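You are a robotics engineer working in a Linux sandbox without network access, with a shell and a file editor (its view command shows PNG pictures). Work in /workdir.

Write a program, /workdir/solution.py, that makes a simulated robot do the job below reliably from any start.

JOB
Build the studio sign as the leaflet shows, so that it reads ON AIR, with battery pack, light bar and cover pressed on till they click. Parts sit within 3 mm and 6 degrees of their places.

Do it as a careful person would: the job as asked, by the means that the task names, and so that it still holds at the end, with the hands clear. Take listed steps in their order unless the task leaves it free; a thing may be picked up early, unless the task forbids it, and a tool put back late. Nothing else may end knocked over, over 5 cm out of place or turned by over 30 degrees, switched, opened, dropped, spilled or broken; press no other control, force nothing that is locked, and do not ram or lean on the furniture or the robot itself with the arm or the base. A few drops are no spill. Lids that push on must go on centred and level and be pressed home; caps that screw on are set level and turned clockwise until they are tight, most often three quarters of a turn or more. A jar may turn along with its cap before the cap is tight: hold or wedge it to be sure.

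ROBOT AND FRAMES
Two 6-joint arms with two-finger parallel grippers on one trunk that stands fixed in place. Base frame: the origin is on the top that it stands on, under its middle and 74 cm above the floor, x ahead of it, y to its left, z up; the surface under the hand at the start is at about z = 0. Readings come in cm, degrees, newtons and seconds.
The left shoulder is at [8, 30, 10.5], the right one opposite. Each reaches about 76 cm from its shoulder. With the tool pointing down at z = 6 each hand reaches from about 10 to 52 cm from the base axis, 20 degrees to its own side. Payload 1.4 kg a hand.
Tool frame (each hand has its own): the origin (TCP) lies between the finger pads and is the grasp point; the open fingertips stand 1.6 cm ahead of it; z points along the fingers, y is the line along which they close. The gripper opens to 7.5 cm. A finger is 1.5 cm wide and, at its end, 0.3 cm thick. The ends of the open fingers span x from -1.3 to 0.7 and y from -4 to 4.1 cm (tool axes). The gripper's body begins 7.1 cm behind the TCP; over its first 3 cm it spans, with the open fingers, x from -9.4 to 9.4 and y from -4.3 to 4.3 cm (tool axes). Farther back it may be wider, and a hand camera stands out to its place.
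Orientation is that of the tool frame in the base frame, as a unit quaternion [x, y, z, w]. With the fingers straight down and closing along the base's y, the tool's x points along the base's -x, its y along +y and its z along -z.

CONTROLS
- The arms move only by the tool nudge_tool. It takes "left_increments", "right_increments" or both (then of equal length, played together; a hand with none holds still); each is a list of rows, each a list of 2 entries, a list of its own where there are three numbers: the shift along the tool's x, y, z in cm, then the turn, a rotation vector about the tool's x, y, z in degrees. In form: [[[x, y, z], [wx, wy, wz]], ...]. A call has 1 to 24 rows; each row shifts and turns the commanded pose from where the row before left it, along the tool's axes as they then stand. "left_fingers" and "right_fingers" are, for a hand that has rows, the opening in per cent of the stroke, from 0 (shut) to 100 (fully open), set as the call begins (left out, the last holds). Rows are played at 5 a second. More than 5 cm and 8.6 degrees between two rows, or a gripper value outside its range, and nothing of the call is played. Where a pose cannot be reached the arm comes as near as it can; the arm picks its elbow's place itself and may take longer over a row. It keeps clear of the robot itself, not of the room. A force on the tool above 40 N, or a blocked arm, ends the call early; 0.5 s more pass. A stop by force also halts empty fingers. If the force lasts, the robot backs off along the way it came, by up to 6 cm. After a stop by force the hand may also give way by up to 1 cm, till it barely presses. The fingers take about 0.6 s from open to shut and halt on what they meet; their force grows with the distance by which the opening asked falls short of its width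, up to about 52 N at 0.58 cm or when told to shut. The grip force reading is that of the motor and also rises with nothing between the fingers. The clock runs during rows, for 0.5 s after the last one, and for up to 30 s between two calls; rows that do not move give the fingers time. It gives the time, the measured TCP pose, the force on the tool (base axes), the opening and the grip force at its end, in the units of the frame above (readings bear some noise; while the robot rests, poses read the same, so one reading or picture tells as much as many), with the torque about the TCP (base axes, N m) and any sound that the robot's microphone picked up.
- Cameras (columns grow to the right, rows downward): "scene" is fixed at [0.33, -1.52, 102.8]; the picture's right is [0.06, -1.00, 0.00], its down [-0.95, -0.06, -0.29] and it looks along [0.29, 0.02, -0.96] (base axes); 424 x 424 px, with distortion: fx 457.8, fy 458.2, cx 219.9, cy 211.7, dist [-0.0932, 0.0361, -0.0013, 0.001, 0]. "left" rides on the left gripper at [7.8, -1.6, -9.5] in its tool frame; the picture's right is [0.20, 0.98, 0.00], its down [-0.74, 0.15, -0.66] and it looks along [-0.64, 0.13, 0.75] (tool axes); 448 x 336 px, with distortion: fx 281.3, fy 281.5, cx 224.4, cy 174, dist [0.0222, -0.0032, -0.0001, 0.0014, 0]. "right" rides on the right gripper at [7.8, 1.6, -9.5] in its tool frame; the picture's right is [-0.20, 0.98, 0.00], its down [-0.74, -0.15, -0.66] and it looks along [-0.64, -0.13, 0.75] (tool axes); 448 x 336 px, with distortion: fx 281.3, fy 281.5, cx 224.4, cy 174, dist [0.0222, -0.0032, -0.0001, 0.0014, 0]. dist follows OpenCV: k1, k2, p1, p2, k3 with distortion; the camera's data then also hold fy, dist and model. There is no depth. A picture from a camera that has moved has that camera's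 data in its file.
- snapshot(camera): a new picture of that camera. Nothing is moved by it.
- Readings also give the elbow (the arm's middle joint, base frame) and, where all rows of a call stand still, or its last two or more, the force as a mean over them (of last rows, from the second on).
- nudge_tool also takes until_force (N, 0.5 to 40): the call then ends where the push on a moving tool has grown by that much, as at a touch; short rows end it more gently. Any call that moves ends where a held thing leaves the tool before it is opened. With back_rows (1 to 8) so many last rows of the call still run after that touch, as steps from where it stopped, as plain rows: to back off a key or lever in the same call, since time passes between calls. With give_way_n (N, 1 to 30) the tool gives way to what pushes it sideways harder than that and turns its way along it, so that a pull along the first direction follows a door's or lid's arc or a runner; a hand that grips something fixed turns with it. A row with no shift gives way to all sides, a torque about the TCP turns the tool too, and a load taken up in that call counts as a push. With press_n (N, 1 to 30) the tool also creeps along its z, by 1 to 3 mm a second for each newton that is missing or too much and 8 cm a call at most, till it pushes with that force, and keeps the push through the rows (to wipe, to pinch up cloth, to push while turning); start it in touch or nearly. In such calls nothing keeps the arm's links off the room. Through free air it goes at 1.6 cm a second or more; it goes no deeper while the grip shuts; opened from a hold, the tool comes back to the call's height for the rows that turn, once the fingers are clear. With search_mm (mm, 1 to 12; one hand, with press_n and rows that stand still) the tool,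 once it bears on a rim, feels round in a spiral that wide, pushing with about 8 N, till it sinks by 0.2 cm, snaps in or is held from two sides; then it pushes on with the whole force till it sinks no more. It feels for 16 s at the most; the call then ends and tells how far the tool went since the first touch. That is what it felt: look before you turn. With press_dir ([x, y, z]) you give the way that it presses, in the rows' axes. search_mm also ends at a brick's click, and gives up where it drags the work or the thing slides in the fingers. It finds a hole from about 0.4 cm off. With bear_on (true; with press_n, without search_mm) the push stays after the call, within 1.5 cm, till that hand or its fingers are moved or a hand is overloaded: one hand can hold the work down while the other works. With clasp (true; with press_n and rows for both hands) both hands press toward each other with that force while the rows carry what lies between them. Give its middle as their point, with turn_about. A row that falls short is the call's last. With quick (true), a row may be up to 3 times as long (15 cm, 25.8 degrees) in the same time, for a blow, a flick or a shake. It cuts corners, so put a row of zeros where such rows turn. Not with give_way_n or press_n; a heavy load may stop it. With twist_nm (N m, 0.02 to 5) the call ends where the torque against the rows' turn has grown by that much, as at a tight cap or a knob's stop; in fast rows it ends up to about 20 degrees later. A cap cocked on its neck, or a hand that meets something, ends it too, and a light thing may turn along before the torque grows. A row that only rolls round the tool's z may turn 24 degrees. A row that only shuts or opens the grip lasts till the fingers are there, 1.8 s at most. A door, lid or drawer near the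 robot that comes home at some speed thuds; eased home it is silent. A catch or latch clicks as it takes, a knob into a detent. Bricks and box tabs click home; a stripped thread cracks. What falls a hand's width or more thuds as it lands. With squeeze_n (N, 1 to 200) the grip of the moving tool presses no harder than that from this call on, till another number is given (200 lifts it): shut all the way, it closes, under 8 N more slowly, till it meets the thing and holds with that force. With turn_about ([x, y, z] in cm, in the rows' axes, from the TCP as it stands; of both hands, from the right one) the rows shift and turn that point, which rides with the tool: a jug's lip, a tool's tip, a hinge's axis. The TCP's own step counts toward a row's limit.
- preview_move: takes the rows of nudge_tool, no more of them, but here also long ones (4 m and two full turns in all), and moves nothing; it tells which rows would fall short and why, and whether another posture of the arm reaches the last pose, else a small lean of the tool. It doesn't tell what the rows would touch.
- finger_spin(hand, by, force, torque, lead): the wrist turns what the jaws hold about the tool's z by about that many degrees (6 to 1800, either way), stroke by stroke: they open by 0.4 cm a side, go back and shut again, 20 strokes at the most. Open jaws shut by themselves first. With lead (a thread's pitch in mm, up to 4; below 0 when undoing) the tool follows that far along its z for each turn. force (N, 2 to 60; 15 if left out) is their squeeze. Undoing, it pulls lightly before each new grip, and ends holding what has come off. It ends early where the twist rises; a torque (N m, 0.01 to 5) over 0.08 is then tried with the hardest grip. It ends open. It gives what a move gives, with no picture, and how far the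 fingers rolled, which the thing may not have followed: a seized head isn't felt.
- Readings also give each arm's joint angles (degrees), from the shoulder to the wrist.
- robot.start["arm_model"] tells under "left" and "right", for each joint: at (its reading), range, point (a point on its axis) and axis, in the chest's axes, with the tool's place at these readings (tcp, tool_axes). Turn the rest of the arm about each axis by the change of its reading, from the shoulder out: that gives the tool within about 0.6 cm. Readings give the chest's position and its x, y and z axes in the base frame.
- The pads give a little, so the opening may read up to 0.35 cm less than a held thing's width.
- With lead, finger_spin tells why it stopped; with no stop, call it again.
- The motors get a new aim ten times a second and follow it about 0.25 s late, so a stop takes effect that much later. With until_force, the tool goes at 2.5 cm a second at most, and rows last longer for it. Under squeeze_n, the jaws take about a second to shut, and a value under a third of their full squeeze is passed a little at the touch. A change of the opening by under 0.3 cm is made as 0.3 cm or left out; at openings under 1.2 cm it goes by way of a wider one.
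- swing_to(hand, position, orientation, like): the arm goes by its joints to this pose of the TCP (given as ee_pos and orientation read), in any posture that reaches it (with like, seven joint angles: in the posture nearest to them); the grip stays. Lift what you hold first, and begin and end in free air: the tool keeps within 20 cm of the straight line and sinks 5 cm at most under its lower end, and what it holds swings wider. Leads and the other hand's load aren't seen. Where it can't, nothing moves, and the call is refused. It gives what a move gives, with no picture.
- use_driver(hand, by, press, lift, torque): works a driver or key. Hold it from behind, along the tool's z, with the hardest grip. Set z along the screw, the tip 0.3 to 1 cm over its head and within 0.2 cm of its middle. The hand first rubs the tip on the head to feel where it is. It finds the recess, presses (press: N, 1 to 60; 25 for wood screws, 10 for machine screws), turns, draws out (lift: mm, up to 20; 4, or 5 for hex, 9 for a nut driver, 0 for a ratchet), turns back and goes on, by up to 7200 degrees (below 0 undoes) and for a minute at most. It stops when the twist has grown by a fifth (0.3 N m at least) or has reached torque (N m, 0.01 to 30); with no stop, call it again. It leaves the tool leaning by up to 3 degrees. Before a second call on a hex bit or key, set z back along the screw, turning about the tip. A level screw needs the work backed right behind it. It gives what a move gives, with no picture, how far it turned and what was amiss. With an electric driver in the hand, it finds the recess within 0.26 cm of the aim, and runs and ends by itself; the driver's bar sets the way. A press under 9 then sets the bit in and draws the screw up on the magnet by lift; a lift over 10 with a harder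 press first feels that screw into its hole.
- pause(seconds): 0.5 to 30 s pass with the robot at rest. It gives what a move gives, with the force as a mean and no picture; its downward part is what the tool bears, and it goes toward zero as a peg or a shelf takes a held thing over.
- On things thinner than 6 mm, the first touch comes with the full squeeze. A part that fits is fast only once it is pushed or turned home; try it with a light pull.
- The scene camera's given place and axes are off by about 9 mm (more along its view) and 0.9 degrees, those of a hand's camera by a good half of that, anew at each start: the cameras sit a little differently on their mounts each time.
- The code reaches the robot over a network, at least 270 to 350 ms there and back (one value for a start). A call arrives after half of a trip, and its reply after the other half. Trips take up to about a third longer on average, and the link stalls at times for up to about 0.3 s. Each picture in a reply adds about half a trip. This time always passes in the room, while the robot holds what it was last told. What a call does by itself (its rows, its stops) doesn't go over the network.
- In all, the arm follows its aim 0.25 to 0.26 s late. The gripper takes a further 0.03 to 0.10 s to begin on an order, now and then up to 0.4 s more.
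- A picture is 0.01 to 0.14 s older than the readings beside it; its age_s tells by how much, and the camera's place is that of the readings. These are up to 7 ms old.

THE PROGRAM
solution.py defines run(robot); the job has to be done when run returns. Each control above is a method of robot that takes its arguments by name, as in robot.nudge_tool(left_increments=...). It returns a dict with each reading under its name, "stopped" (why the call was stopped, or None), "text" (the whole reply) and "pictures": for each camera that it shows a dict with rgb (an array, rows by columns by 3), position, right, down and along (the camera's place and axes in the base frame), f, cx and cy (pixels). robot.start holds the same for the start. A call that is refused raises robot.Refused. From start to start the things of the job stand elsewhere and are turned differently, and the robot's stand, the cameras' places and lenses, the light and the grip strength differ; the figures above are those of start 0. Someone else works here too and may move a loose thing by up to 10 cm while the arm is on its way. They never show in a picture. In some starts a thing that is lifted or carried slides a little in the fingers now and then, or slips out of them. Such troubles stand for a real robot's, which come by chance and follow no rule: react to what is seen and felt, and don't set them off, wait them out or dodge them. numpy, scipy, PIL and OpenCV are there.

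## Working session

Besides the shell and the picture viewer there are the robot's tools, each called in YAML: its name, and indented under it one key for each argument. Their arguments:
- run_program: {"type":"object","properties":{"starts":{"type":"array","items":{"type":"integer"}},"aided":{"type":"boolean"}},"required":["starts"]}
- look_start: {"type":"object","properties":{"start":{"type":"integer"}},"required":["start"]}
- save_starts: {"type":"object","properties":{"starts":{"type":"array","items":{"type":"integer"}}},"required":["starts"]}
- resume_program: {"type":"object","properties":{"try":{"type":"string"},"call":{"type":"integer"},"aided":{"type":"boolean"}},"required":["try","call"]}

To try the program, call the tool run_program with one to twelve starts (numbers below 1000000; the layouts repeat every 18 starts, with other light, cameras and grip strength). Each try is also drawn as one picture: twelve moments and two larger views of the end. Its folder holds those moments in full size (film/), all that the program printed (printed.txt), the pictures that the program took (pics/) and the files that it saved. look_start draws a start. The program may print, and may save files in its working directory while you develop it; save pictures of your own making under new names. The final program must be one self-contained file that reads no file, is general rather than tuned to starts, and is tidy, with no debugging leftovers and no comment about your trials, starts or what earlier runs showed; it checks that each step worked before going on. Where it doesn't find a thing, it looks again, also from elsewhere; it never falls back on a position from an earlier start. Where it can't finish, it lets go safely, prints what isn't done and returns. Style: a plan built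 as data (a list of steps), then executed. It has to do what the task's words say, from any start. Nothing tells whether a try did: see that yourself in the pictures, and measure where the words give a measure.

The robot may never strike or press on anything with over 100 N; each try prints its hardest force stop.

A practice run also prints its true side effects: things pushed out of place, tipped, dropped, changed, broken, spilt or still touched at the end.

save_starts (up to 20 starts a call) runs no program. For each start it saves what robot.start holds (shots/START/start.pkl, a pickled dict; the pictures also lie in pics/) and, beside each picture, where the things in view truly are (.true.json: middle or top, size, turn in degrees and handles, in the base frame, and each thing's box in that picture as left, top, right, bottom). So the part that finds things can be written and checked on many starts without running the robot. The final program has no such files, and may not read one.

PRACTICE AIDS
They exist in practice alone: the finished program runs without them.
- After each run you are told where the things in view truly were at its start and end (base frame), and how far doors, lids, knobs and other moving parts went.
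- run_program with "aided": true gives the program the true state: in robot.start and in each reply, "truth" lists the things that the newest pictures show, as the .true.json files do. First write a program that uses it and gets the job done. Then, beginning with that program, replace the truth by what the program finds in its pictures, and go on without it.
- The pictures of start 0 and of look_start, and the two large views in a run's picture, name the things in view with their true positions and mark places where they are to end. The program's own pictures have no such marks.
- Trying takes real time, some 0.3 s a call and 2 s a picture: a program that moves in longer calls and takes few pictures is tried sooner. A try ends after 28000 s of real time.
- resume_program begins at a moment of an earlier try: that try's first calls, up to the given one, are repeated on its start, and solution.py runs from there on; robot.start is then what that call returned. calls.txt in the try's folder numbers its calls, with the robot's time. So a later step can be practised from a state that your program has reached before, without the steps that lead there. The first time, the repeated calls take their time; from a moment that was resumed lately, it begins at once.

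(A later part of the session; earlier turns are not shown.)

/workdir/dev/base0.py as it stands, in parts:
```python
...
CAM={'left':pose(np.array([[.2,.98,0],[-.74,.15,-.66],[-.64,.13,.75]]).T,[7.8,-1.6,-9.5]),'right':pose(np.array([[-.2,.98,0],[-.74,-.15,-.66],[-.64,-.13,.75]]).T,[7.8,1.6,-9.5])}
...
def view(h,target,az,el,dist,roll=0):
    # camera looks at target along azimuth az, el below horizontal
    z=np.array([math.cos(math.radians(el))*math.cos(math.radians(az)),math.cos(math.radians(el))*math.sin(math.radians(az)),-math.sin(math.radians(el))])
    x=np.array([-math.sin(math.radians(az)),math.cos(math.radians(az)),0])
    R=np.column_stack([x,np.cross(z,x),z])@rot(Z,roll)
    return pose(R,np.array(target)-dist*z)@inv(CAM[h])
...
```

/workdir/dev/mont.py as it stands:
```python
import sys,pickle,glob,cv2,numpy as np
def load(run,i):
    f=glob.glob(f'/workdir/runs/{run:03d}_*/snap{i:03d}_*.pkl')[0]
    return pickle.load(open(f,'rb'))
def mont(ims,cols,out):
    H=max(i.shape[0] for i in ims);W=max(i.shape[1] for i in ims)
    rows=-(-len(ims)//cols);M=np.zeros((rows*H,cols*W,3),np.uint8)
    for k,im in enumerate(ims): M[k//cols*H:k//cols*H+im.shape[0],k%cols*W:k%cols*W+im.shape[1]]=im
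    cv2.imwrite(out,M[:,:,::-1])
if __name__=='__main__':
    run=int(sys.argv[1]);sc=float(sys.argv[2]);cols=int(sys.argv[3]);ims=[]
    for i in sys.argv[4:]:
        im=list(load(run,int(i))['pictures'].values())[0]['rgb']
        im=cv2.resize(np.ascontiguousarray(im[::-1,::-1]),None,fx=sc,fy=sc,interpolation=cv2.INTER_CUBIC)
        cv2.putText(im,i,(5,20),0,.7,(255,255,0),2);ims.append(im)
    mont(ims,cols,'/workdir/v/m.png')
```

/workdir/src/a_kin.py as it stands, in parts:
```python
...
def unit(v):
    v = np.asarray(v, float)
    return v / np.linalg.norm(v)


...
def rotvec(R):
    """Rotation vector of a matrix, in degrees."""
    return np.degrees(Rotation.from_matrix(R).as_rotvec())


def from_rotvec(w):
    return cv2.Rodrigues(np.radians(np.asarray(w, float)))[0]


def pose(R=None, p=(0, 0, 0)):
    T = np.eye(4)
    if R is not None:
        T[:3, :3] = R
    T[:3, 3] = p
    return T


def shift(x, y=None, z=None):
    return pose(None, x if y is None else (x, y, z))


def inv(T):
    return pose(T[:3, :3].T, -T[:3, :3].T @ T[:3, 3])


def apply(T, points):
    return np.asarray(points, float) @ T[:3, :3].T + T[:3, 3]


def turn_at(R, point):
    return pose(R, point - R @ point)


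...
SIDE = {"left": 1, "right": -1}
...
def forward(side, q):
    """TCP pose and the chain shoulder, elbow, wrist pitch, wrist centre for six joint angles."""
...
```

View /workdir/v/m.png

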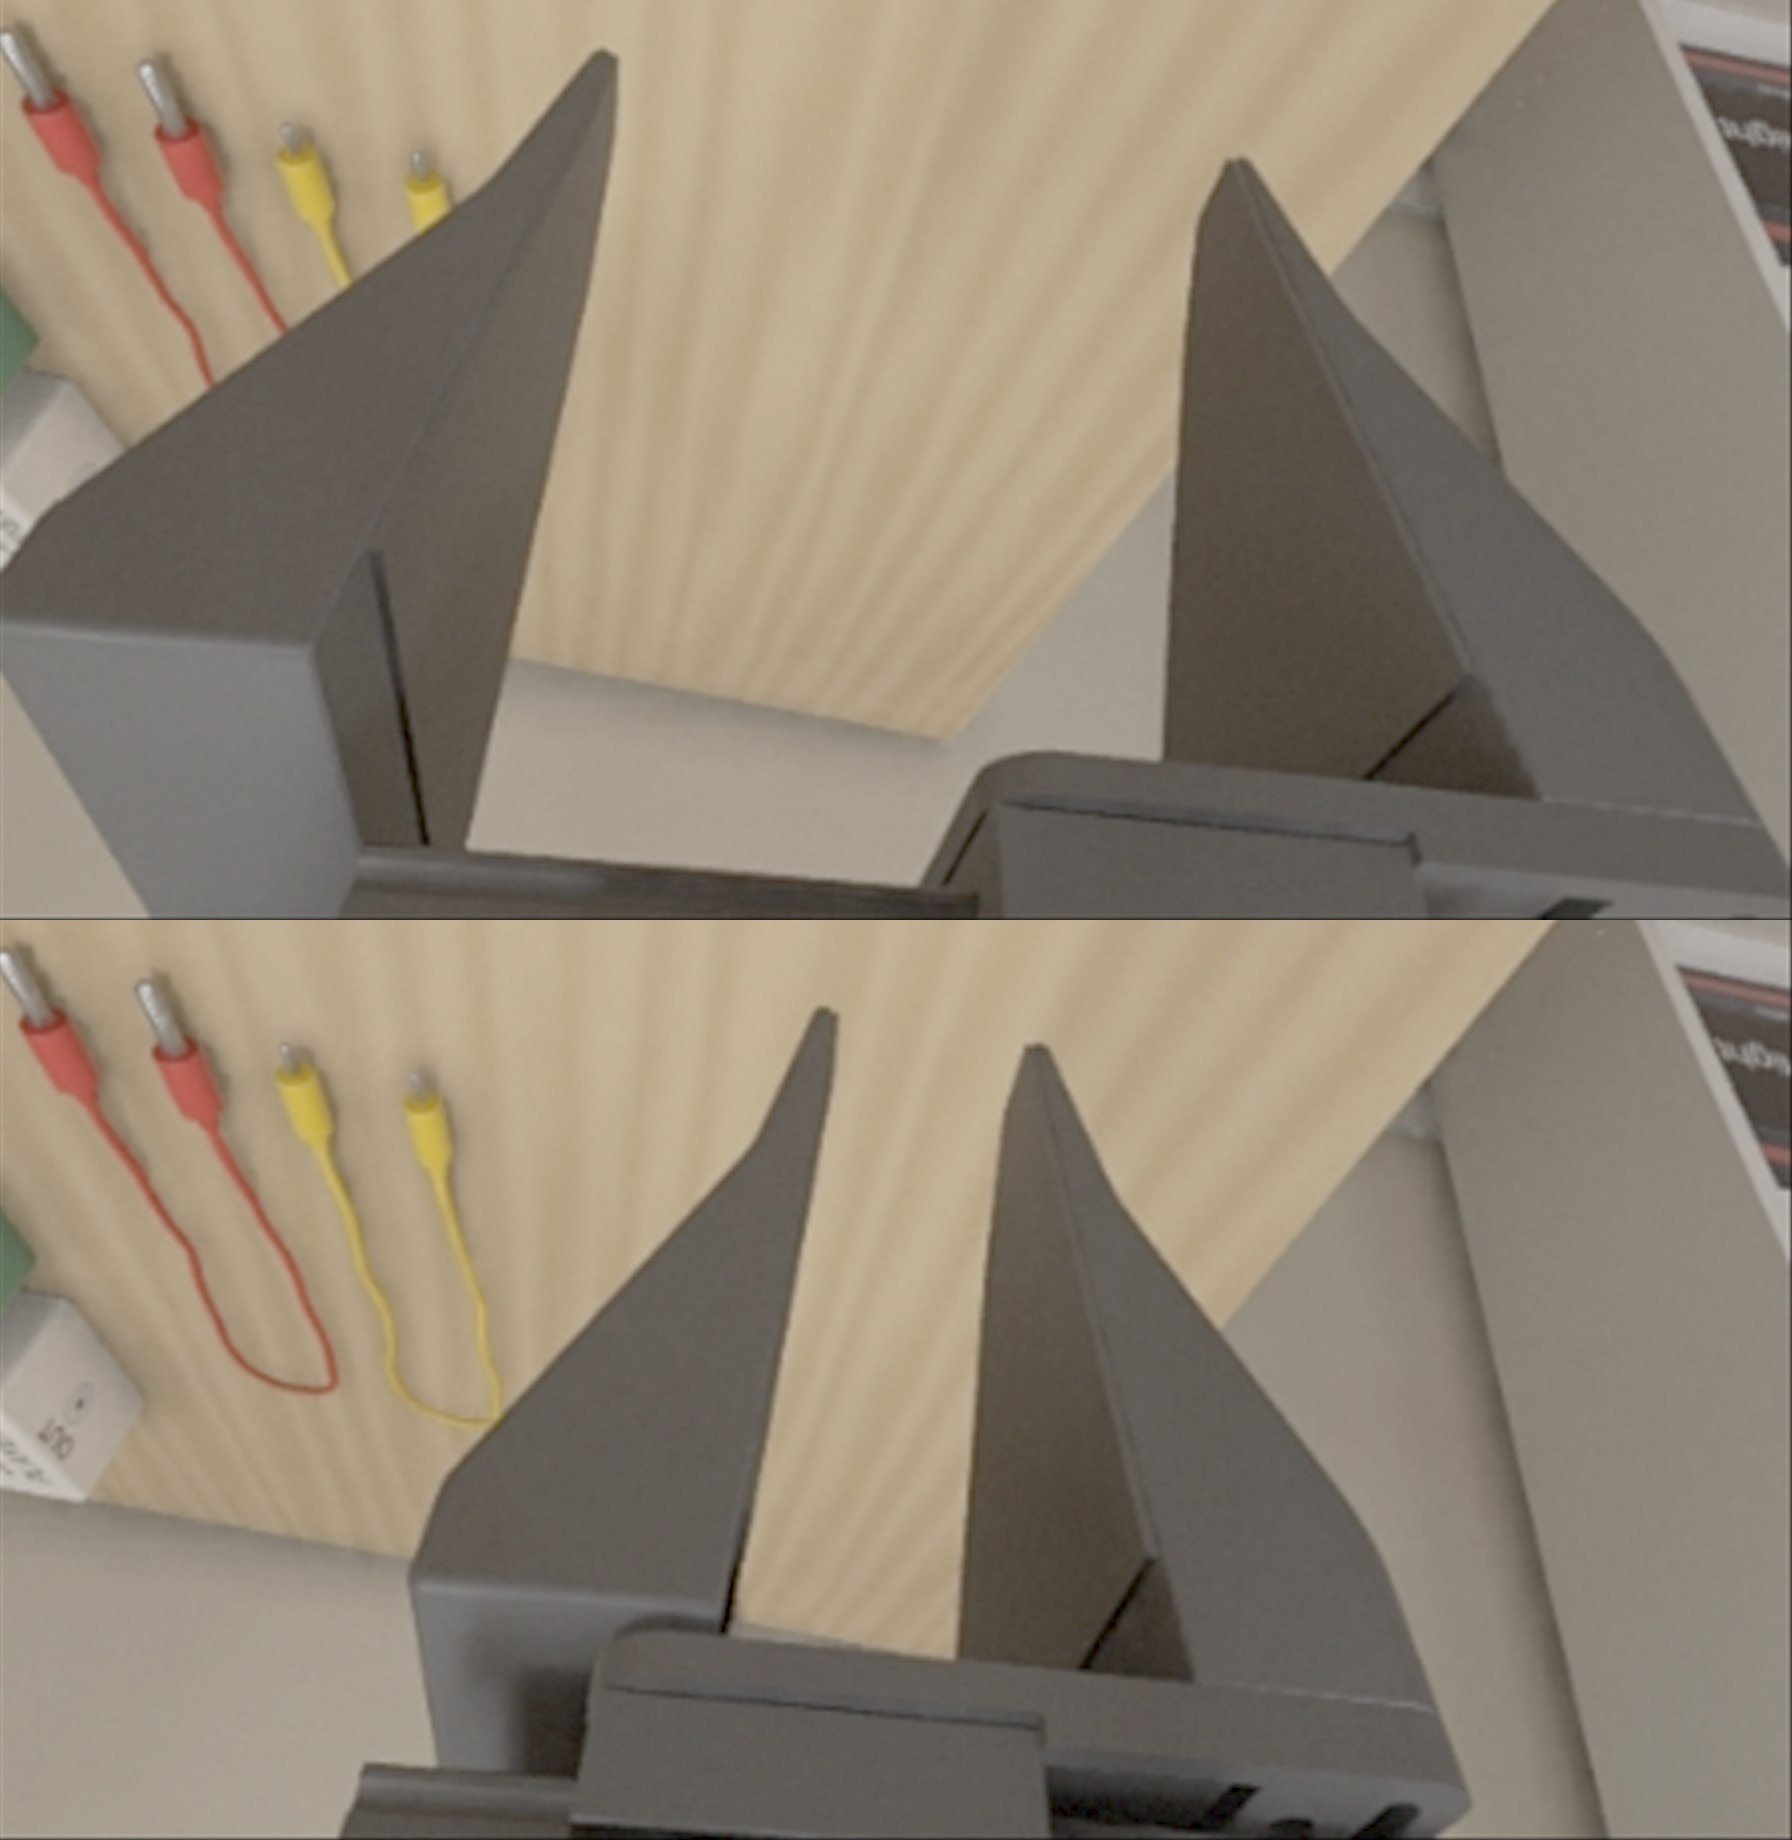

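```bash
cd /workdir; cat > /tmp/t.py <<'E'
import sys;sys.path.insert(0,'/workdir/dev')
from mont import *
exec(open('/workdir/src/a_kin.py').read());exec(open('/workdir/dev/base0.py').read())
from scipy.optimize import least_squares
# nominal mounts from the start readings
import glob
for h in SIDE:
    Ms=[]
    for s in range(18):
        d=pickle.load(open(f'/workdir/shots/{s}/start.pkl','rb'));p=d['pictures'][h]
        m=d['arm_model'][h]
        Ms.append(inv(forward(h,np.delete(m['at'],2))[0])@pose(np.column_stack([p['right'],p['down'],p['along']]),p['position']))
    print(h,np.round(np.mean(Ms,0),4).tolist(),np.std(Ms,0).max())
p=load(4,0)['pictures']['left'];K=np.array([[p['f'],0,p['cx']],[0,p['fy'],p['cy']],[0,0,1]]);D=p['dist']
F=dict(tipo=[(-1,7.5,598,52),(1,7.5,1248,160),(-1,2.3,818,1010),(1,2.3,1046,1046)],
tipi=[(-1,7.5,608,55),(1,7.5,1238,160),(-1,2.3,835,1012),(1,2.3,1036,1046)],
tipf=[(-1,7.5,618,62),(1,7.5,1227,163),(1,2.3,1026,1047)],
kneef=[(-1,7.5,615,120),(1,7.5,1198,222),(1,2.3,1005,1112)],
kneeo=[(-1,7.5,490,182),(1,7.5,1355,318),(-1,2.3,752,1148),(1,2.3,1118,1198)],
shoulder=[(-1,7.5,45,515),(1,7.5,1650,640),(-1,2.3,447,1480),(1,2.3,1372,1540)],
rooti=[(-1,7.5,310,648),(-1,2.3,737,1600),(1,7.5,1538,798),(1,2.3,1195,1683)],
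rooto=[(-1,2.3,410,1575),(1,2.3,1432,1710),(1,7.5,1770,822)],
slit=[(-1,7.5,372,550),(1,7.5,1468,678),(1,2.3,1150,1558)],
far=[(-1,7.5,467,848),(1,7.5,1148,1000)],rack=[(1,7.5,990,765),(1,2.3,615,1632)],rack2=[(1,7.5,1413,835),(1,2.3,1043,1715)],rack3=[(-1,7.5,975,893),(-1,2.3,1300,1835)])
names=[n for n in F if n not in('far','rack3')]
def res(x):
    C=inv(CAM['left']@pose(from_rotvec(x[:3]),x[3:6]));r=[x[:3]/.5,x[3:6]/.5]
    for i,n in enumerate(names):
        P=x[6+3*i:9+3*i]
        for s,g,u,v in F[n]:
            uv=cv2.projectPoints(apply(C,[[P[0],s*(P[1]+g/2),P[2]]]),np.zeros(3),np.zeros(3),K,D)[0].ravel()
            r.append(uv-(u/4,106+(v%920)/4))
    return np.concatenate(r)
s=least_squares(res,np.zeros(6+3*len(names)),loss='soft_l1');print(s.x[:6],np.abs(s.fun).max())
for i,n in enumerate(names): print(n,s.x[6+3*i:9+3*i])
E
python3 /tmp/t.py
python3 - <<'E'
import pickle,cv2,numpy as np
out=[]
for h in ['left','right']:
    acc=np.mean([cv2.cvtColor(pickle.load(open(f'/workdir/shots/{s}/start.pkl','rb'))['pictures'][h]['rgb'],cv2.COLOR_RGB2GRAY) for s in range(18)],0)
    out.append(np.clip(acc*1.7,0,255))
cv2.imwrite('/workdir/v/m.png',np.hstack(out))
E
```

```text
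left [[0.2028, -0.7387, -0.6428, 7.7603], [0.9792, 0.1529, 0.1332, -1.6392], [-0.0001, -0.6564, 0.7544, -9.5177], [0.0, 0.0, 0.0, 1.0]] 0.08438933089713119
right [[-0.203, -0.7387, -0.6428, 7.8149], [0.9792, -0.1531, -0.1332, 1.5892], [-0.0, -0.6564, 0.7544, -9.4524], [0.0, 0.0, 0.0, 1.0]] 0.08825485298872106
[ 0.05 -0.33 -0.05 -0.22 -0.03 -0.03] 13.93683466369174
tipo [0.6  0.25 2.02]
tipi [0.67 0.07 1.88]
tipf [ 0.54 -0.    2.  ]
kneef [-0.45  0.02  2.08]
kneeo [ 0.65  0.74 -0.75]
shoulder [-0.06  2.68 -4.39]
rooti [ 0.9   0.39 -5.82]
rooto [ 0.55  2.45 -5.72]
slit [ 0.61  0.38 -4.87]
rack [ 0.32 -3.44 -5.76]
rack2 [ 0.68 -0.6  -6.16][ WARN:0@0.022] global loadsave.cpp:1063 imwrite_ Unsupported depth image for selected encoder is fallbacked to CV_8U.
```

View /workdir/v/m.png

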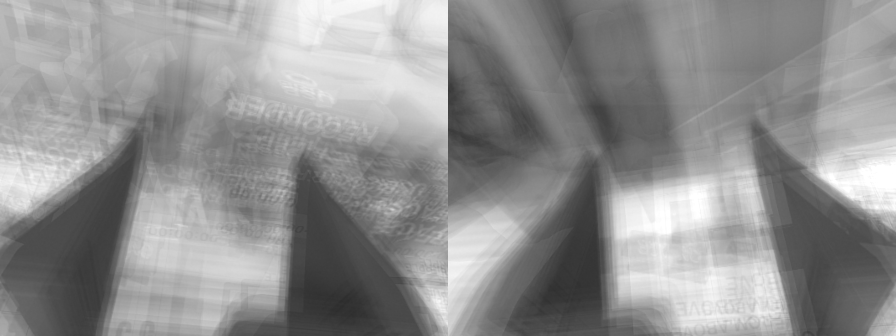

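```bash
cd /workdir; cat > src/b_shapes.py <<'E'


# ---------------------------------------------------------------- solid models

def rect(x0, x1, y0, y1):
    return [(x0, y0), (x1, y0), (x1, y1), (x0, y1)]


def centred(x, y, wide, deep):
    return rect(x - wide / 2, x + wide / 2, y - deep / 2, y + deep / 2)


def oval(x, y, rx, ry, start=0, stop=360, n=16):
    angles = np.radians(np.linspace(start, stop, n, endpoint=abs(stop - start) < 360))
    return list(zip(x + rx * np.cos(angles), y + ry * np.sin(angles)))


class Prism:
    """An outline (first ring) with holes (further rings), drawn out along its own z."""

    def __init__(self, rings, z0, z1, frame=None, rims=(0, 1), uprights=True):
        self.z = (z0, z1)
        self.frame = np.eye(4) if frame is None else frame
        self.rims, self.uprights = rims, uprights
        self.rings = []
        for i, ring in enumerate(rings):
            ring = np.array(ring, float)
            anticlockwise = cv2.contourArea(ring.astype(np.float32), True) > 0
            self.rings.append(ring if anticlockwise == (i == 0) else ring[::-1])
        self.a = np.vstack(self.rings)
        self.e = np.vstack([np.roll(r, -1, 0) - r for r in self.rings])
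        self.low = np.append(self.a.min(0), z0)
        self.high = np.append(self.a.max(0), z1)

    def edges(self):
        """Every edge as start, end and the normals of the two faces that meet there."""
        found = []
        for ring in self.rings:
            after = np.roll(ring, -1, 0)
            normals = [unit((b[1] - a[1], a[0] - b[0], 0)) for a, b in zip(ring, after)]
            for i, (a, b) in enumerate(zip(ring, after)):
                found += [((*a, self.z[k]), (*b, self.z[k]), normals[i], Z * (2 * k - 1)) for k in self.rims]
                if self.uprights:
                    found.append(((*a, self.z[0]), (*a, self.z[1]), normals[i], normals[i - 1]))
        found = np.array(found, float).reshape(-1, 4, 3) @ self.frame[:3, :3].T
        found[:, :2] += self.frame[:3, 3]
        return found

    def cuts(self, starts, ends):
        """Which of the segments (body frame) pass through the solid."""
        back = inv(self.frame)
        p = apply(back, starts)
        d = apply(back, ends) - p
        d = np.where(np.abs(d) < 1e-9, 1e-9, d)
        ta, tb = (self.low - p) / d, (self.high - p) / d
        t0 = np.maximum(np.minimum(ta, tb).max(1), 0)
        t1 = np.minimum(np.maximum(ta, tb).min(1), 1)
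        hit = t0 < t1
        if hit.any():
            p, d, t0, t1 = p[hit, :2, None], d[hit, :2, None], t0[hit, None], t1[hit, None]
            wx, wy = self.a[:, 0] - p[:, 0], self.a[:, 1] - p[:, 1]
            det = d[:, 0] * self.e[:, 1] - d[:, 1] * self.e[:, 0] + 1e-15
            t = (wx * self.e[:, 1] - wy * self.e[:, 0]) / det
            s = (wx * d[:, 1] - wy * d[:, 0]) / det
            crossed = (s >= 0) & (s < 1)
            inside = (crossed & (t < t0 + 1e-6)).sum(1) % 2 == 1
            hit[hit] = inside | (crossed & (t >= t0 + 1e-6) & (t < t1 - 1e-6)).any(1)
        return hit


def block(x0, x1, y0, y1, z0, z1, **options):
    return Prism([rect(x0, x1, y0, y1)], z0, z1, **options)


class Shape:
    """A rigid thing made of prisms, with points sampled along its edges."""

    def __init__(self, prisms, step, marks=(), counts=None):
        self.prisms = prisms
        edges = np.vstack([p.edges() for p in list(prisms) + list(marks)])
        span = edges[:, 1] - edges[:, 0]
        length = np.linalg.norm(span, axis=1)
        self.counts = np.maximum(1, np.round(length / step)).astype(int) if counts is None else counts
        which = np.repeat(np.arange(len(edges)), self.counts)
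        along = np.concatenate([(np.arange(n) + 0.5) / n for n in self.counts])
        self.points = edges[which, 0] + along[:, None] * span[which]
        self.tangents = (span / length[:, None])[which]
        self.face_a, self.face_b = edges[which, 2], edges[which, 3]
        self.sharp = (self.face_a * self.face_b).sum(1) < 0.8
        self.edge = which
        self.low, self.high = edges[:, :2].min((0, 1)), edges[:, :2].max((0, 1))
        self.corners = np.array([(x, y, z) for x in (self.low[0], self.high[0])
                                 for y in (self.low[1], self.high[1]) for z in (self.low[2], self.high[2])])

    def cuts(self, starts, ends):
        hit = np.zeros(len(starts), bool)
        for prism in self.prisms:
            hit |= prism.cuts(starts, ends)
        return hit

    def hides(self, T, points, eye):
        """Which of the points (base frame) this shape, standing at T, hides from the eye."""
        back = inv(T)
        points, eye = apply(back, points), apply(back, eye)
        ray = eye - points
        starts = points + 0.06 * ray / np.linalg.norm(ray, axis=1, keepdims=True)
        return self.cuts(starts, np.broadcast_to(eye, starts.shape))
E
cat > src/d_view.py <<'E'


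# ---------------------------------------------------------------- pictures

HEADINGS = 12


class View:
    """An undistorted picture with the pose of its camera (x right, y down, z along)."""

    def __init__(self, picture):
        self.f = float(picture["f"])
        self.centre = np.array([picture["cx"], picture["cy"]], float)
        lens = np.array([[self.f, 0, picture["cx"]], [0, picture.get("fy", self.f), picture["cy"]], [0, 0, 1]])
        ideal = np.array([[self.f, 0, picture["cx"]], [0, self.f, picture["cy"]], [0, 0, 1]])
        rgb = np.asarray(picture["rgb"], np.float32)
        self.size = rgb.shape[1::-1]
        maps = cv2.initUndistortRectifyMap(lens, np.array(picture.get("dist", [0] * 5), float), None, ideal,
                                           self.size, cv2.CV_32FC1)
        self.rgb = cv2.GaussianBlur(cv2.remap(rgb, *maps, cv2.INTER_CUBIC, borderMode=cv2.BORDER_REPLICATE), (0, 0), 0.6)
        self.rgb = np.maximum(self.rgb, 0)
        tone = 25 * np.log(self.rgb + 40)
        grey = tone.mean(2, keepdims=True)
        self.tone = grey + 2 * cv2.GaussianBlur(tone - grey, (0, 0), 0.5)
        self.frame = (maps[0] > 2) & (maps[0] < self.size[0] - 3) & (maps[1] > 2) & (maps[1] < self.size[1] - 3)
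        self.frame[[0, 1, -2, -1]] = False
        self.frame[:, [0, 1, -2, -1]] = False
        self.free = self.frame
        u, _, v = np.linalg.svd(np.column_stack([picture["right"], picture["down"], picture["along"]]))
        self.T = pose(u @ v, picture["position"])
        self.ridge_maps = {}

    def project(self, points):
        local = (np.asarray(points, float) - self.T[:3, 3]) @ self.T[:3, :3]
        depth = local[..., 2:]
        return np.where(depth > 1, self.centre + self.f * local[..., :2] / np.maximum(depth, 1), -1e4)

    def rays(self, pixels):
        flat = (np.asarray(pixels, float) - self.centre) / self.f
        return np.concatenate([flat, np.ones_like(flat[..., :1])], -1) @ self.T[:3, :3].T

    def at_height(self, pixels, z):
        rays = self.rays(pixels)
        return self.T[:3, 3] + rays * ((z - self.T[2, 3]) / np.minimum(rays[..., 2:], -1e-3))

    def lookup(self, image, pixels):
        """Nearest pixels of an image; its border stands for all that lies outside."""
        u = np.clip(np.rint(pixels[..., 0]), 0, self.size[0] - 1).astype(np.intp)
        v = np.clip(np.rint(pixels[..., 1]), 0, self.size[1] - 1).astype(np.intp)
        return image[v, u]

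    def sees(self, points):
        return self.lookup(self.free, self.project(points))

    def ridges(self, spread):
        """For each of HEADINGS normals, how near every pixel lies to an edge with that normal (0 to 1)."""
        if spread not in self.ridge_maps:
            gx = cv2.Sobel(self.tone, cv2.CV_32F, 1, 0, scale=1 / 8)
            gy = cv2.Sobel(self.tone, cv2.CV_32F, 0, 1, scale=1 / 8)
            xx, xy, yy = [cv2.GaussianBlur((a * b).sum(2), (0, 0), 0.6) for a, b in ((gx, gx), (gx, gy), (gy, gy))]
            strength = np.sqrt(np.hypot(xx - yy, 2 * xy))
            angle = 0.5 * np.arctan2(2 * xy, xx - yy)
            u, v = np.meshgrid(*[np.arange(n, dtype=np.float32) for n in self.size])
            crest = self.free & (strength > 0.7)
            for s in (-1, 1):
                crest &= strength >= cv2.remap(strength, u + s * np.cos(angle), v + s * np.sin(angle), cv2.INTER_LINEAR)
            weight = crest * np.minimum(1, strength / 2.5)
            maps = []
            for k in range(HEADINGS):
                off = np.abs((angle - k * np.pi / HEADINGS + np.pi / 2) % np.pi - np.pi / 2)
                layer = (weight * np.clip(1.8 - off / 0.25, 0, 1)).astype(np.float32)
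                maps.append(np.minimum(1, cv2.GaussianBlur(layer, (0, 0), spread) * 2.5 * spread))
            self.ridge_maps[spread] = np.array(maps)
        return self.ridge_maps[spread]

    def steps(self, pixels, normals, reach):
        """Offset along each normal to the likeliest colour step within reach, and that step's strength."""
        offsets = np.arange(-reach - 1.5, reach + 1.51, 0.5)
        line = pixels[:, None] + offsets[:, None] * normals[:, None]
        sideways = (normals[:, ::-1] * (1, -1))[:, None]
        profile = sum(cv2.remap(self.tone, (line + k * sideways).astype(np.float32), None, cv2.INTER_LINEAR,
                                borderMode=cv2.BORDER_REPLICATE) for k in (-1, 0, 1)) / 3
        slope = np.linalg.norm(profile[:, 4:] + profile[:, 3:-1] - profile[:, 1:-3] - profile[:, :-4], axis=2) / 3
        before, middle, after = slope[:, :-2], slope[:, 1:-1], slope[:, 2:]
        offsets = offsets[3:-3]
        crest = (middle >= before) & (middle > after) & (middle > 0.55) & self.lookup(self.free, line[:, 3:-3])
        merit = crest * middle / (middle + 2) * np.exp(-0.5 * (offsets / (0.6 * reach)) ** 2)
        best = (np.arange(len(pixels)), merit.argmax(1))
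        fine = 0.25 * (before[best] - after[best]) / np.minimum(before[best] - 2 * middle[best] + after[best], -1e-6)
        return offsets[best[1]] + np.clip(fine, -0.3, 0.3), middle[best] * crest[best]


def visible_edges(view, shape, T, others=()):
    """Indices of the shape's edge samples that the view shows; others are (shape, pose) pairs that may hide them."""
    eye = view.T[:3, 3]
    ray = apply(inv(T), eye) - shape.points
    ray /= np.linalg.norm(ray, axis=1, keepdims=True)
    a, b = (ray * shape.face_a).sum(1), (ray * shape.face_b).sum(1)
    keep = np.where(shape.sharp, np.maximum(a, b) > 0.02, a * b <= 0) & (np.abs((ray * shape.tangents).sum(1)) < 0.97)
    points = apply(T, shape.points)
    index = np.flatnonzero(keep & view.sees(points))
    for other, place in [(shape, T), *others]:
        if len(index):
            index = index[~other.hides(place, points[index], eye)]
    return index


def outline(view, points, tangents):
    """Pixels of edge points and the edges' normals in the picture."""
    pixels = view.project(points)
    along = view.project(points + 0.02 * tangents) - pixels
    along /= np.linalg.norm(along, axis=-1, keepdims=True) + 1e-12
    return pixels, along[..., ::-1] * (1, -1)


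def pixel_jacobian(view, points, normals, pivot):
    """How far edge points move along their normals (pixels) for a shift (cm) and a turn (degrees) about pivot."""
    local = (points - view.T[:3, 3]) @ view.T[:3, :3]
    slope = np.column_stack([normals, -(normals * local[:, :2]).sum(1) / local[:, 2]]) * (view.f / local[:, 2:])
    slope = slope @ view.T[:3, :3].T
    return np.hstack([slope, np.radians(np.cross(points - pivot, slope))])


def twist(step, pivot):
    """The motion (base frame) that shifts by step[:3] and turns by step[3:] about pivot."""
    return shift(step[:3]) @ turn_at(from_rotvec(step[3:]), np.asarray(pivot, float))


def untwist(motion, pivot):
    return np.append(apply(motion, pivot) - pivot, rotvec(motion[:3, :3]))


def edge_evidence(view, points, tangents, reach, pivot):
    """Normal equations for moving the edges onto the picture's steps, and which samples lie on one already."""
    if len(points) == 0:
        return np.zeros((6, 6)), np.zeros(6), np.zeros(0)
    pixels, normals = outline(view, points, tangents)
    miss, strength = view.steps(pixels, normals, reach)
    trust = np.minimum(1, strength / 2.5)
    weight = trust / (1 + (miss / (0.3 * reach)) ** 2) ** 2
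    J = pixel_jacobian(view, points, normals, pivot)
    return J.T @ (J * weight[:, None]), J.T @ (weight * miss), trust * np.exp(-0.5 * (miss / 0.8) ** 2)
E
cat > dev/fingerfit.py <<'E'
import sys;sys.path.insert(0,'/workdir/dev')
from mont import *
for f in ['a_kin','b_shapes','d_view']: exec(open(f'/workdir/src/{f}.py').read())
from scipy.optimize import least_squares
np.set_printoptions(precision=2,suppress=True,linewidth=200)
def mount(h):
    s=SIDE[h];u,_,v=np.linalg.svd(np.array([[.2029*s,-.7387,-.6428],[.9792,.153*s,.1332*s],[0,-.6564,.7544]]))
    return pose(u@v,(7.79,-1.61*s,-9.49))
V=dict(tipo=[.35,.22,1.6],tipi=[.35,0,1.6],kneef=[-.7,0,1.65],kneeo=[.5,.74,-1.1],mid=[.2,1.7,-3],shoulder=[-.1,2.68,-4.7],rooti=[.8,.39,-6],far=[-7.5,.4,-6.])
names=list(V)
SEG=[('tipo','kneeo'),('kneeo','mid'),('mid','shoulder'),('tipi','kneef'),('kneef','far'),('tipi','rooti'),('tipo','tipi')]
def segs(Vv,g,C):
    out=[]
    for s in(-1,1):
        P={n:np.array([v[0],s*(v[1]+g/2),v[2]]) for n,v in Vv.items()}
        inner=s*(C[1,3]-s*g/2)<-0.0  # camera sees the inner face
        for a,b in SEG:
            if (a,b) in[('tipi','kneef'),('kneef','far')] and not s*C[1,3]<g/2-.6: continue
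            if (a,b)==('tipi','rooti') and not s*C[1,3]>g/2+.5: continue
            n={'far':14,'rooti':12,'kneef':3,'tipi':2}.get(b,7);top={'far':.6,'rooti':.8}.get(b,.92)
            for t in np.linspace(.08,top,n) if b not in('tipi','kneef') else (np.arange(n)+1)/(n+1): out.append((s,names.index(a),names.index(b),t))
    return np.array(out)
def pts(Va,S,g):
    A=Va[S[:,1].astype(int)];B=Va[S[:,2].astype(int)];P=A+(B-A)*S[:,3:];T=(B-A)/np.linalg.norm(B-A,axis=1,keepdims=True)
    P[:,1]=(P[:,1]+g/2)*S[:,0];T[:,1]*=S[:,0];return P,T
obs=[];groups={}
for s in range(18):
    d=pickle.load(open(f'/workdir/shots/{s}/start.pkl','rb'))
    for h in SIDE: obs.append([(s,h),View(d['pictures'][h]),7.5])
for k,h in enumerate(SIDE):
    for i,g in enumerate([7.5,6,4.5,3.4,2.3,1.2]): obs.append([(0,h),View(load(4,8*k+i)['pictures'][h]),g])
keys=sorted({o[0] for o in obs});M={k:np.zeros(6) for k in keys};Va=np.array([V[n] for n in names],float);V0=Va.copy()
def cam(k,m): return twist(m,mount(k[1])[:3,3])@mount(k[1])
# coarse: translation search, dark inside
for k in keys:
    o=[o for o in obs if o[0]==k][0];v=o[1];v.T=mount(k[1]);P,T=pts(Va,segs(V,7.5,v.T),7.5);px,n=outline(v,P,T)
    hd=np.rint(np.arctan2(n[:,1],n[:,0])/np.pi*HEADINGS).astype(int)%HEADINGS;R=v.ridges(2)
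    G=np.stack(np.meshgrid(*[np.arange(-1,1.01,.125)]*3),-1).reshape(-1,3)
    uv=v.project(P[None]-G[:,None]);u=np.clip(np.rint(uv),0,np.array(v.size)-1).astype(int)
    sc=R[hd,u[...,1],u[...,0]].mean(1)-.03*(G**2).sum(1);M[k][:3]=G[sc.argmax()];print(k,M[k][:3],round(sc.max(),2),end=';')
for reach in [6,4,3,2,2]:
    data=[]
    for k,v,g in obs:
        v.T=cam(k,M[k]);S=segs(dict(zip(names,Va)),g,v.T);P,T=pts(Va,S,g);px,n=outline(v,P,T);miss,st=v.steps(px,n,reach);ok=(st>1.5)&v.lookup(v.free,px)
        data.append((k,v,g,S[ok],(px+miss[:,None]*n)[ok],n[ok]))
    def res(x):
        Vx=x[:Va.size].reshape(-1,3).copy();r=[(Vx-V0).ravel()/.5,[Vx[1,1]/.003]];ms=x[Va.size:].reshape(-1,6);r.append((ms/[.3,.3,.3,.3,.3,.3]).ravel()*.6)
        cams={k:cam(k,m) for k,m in zip(keys,ms)}
        for k,v,g,S,tg,n in data:
            v.T=cams[k];r.append(((v.project(pts(Vx,S,g)[0])-tg)*n).sum(1))
        return np.concatenate(r)
    s=least_squares(res,np.concatenate([Va.ravel()]+[M[k] for k in keys]),loss='soft_l1',f_scale=.4,max_nfev=8)
    Va=s.x[:Va.size].reshape(-1,3);M=dict(zip(keys,s.x[Va.size:].reshape(-1,6)));print(reach,np.median(np.abs(s.fun[300:])))
for n,v in zip(names,Va): print(n,v.round(3).tolist())
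ms=np.array(list(M.values()));print(ms.mean(0),ms.std(0),np.abs(ms).max(0),M[(0,'left')],M[(0,'right')])
ims=[]
for k,v,g in [obs[i] for i in(2,5,36,40,44,47)]:
    v.T=cam(k,M[k]);im=cv2.resize(np.clip(v.rgb,0,255).astype(np.uint8),None,fx=2,fy=2)
    for p in v.project(pts(Va,segs(dict(zip(names,Va)),g,v.T),g)[0]): cv2.circle(im,tuple(np.rint(p*2+.5).astype(int)),1,(255,0,0),-1)
    ims.append(im[200:])
mont(ims,2,'/workdir/v/m.png')
E
time python3 dev/fingerfit.py
```

```text
(0, 'left') [-0.25 -0.38 -0.5 ] 0.72;(0, 'right') [ 0.38  0.   -0.38] 0.81;(1, 'left') [-0.38  0.38  0.12] 0.73;(1, 'right') [-0.38  0.12  0.  ] 0.81;(2, 'left') [ 0.   -0.25  0.  ] 0.72;(2, 'right') [-0.38  0.    0.62] 0.75;(3, 'left') [-0.62  0.12  0.25] 0.7;(3, 'right') [-0.75  0.25 -0.75] 0.4;(4, 'left') [ 0.12  0.12 -0.62] 0.79;(4, 'right') [-0.62  0.12  0.25] 0.72;(5, 'left') [-0.38 -0.88 -0.25] 0.7;(5, 'right') [-0.25  0.12 -0.25] 0.73;(6, 'left') [-0.25  0.12  0.12] 0.66;(6, 'right') [ 0.25  0.75 -0.12] 0.73;(7, 'left') [0.12 0.38 0.  ] 0.8;(7, 'right') [ 0.25 -0.12 -1.  ] 0.75;(8, 'left') [ 0.62 -0.12 -1.  ] 0.65;(8, 'right') [ 0.25  0.   -0.62] 0.75;(9, 'left') [-0.12  0.38 -0.12] 0.75;(9, 'right') [-0.25 -0.25  0.38] 0.7;(10, 'left') [-0.38 -0.25 -0.5 ] 0.77;(10, 'right') [ 0.25  0.25 -0.88] 0.68;(11, 'left') [-0.38  0.12 -0.12] 0.62;(11, 'right') [ 0.75  0.25 -0.75] 0.81;(12, 'left') [ 0.   -0.12 -0.25] 0.79;(12, 'right') [ 0.88 -0.62 -0.12] 0.73;(13, 'left') [ 0.25 -0.12 -0.5 ] 0.78;(13, 'right') [-0.75  0.25  0.  ] 0.69;(14, 'left') [-0.5   0.    0.25] 0.76;(14, 'right') [ 0.25 -0.25 -1.  ] 0.69;(15, 'left') [-0.12 -0.12  0.62] 0.76;(15, 'right') [-0.25  0.12 -0.38] 0.79;(16, 'left') [-0.5   0.12  0.75] 0.75;(16, 'right') [-0.5   0.38  0.38] 0.73;(17, 'left') [ 0.   -0.12 -1.  ] 0.77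;(17, 'right') [ 0.    0.   -0.88] 0.7;6 0.21333565152695022
4 0.11308138625140118
3 0.10335465459646014
2 0.11669878098105338
2 0.09903455805019797
tipo [0.532, 0.26, 1.721]
tipi [0.478, 0.003, 1.67]
kneef [-0.778, -0.03, 1.553]
kneeo [0.541, 0.749, -1.036]
mid [0.545, 1.618, -3.12]
shoulder [0.54, 2.096, -4.243]
rooti [0.661, 0.348, -6.003]
far [-7.491, 0.374, -6.004]
[-0.    0.    0.01 -0.07 -0.01 -0.06] [0.4  0.27 0.47 0.28 0.32 0.3 ] [0.93 0.76 1.05 0.96 0.81 0.75] [-0.07 -0.21 -0.41  0.14  0.03  0.63] [ 0.6  -0.21 -0.33 -0.25 -0.25 -0.75]
real	0m18.585s
user	0m22.786s
sys	0m0.539s
```

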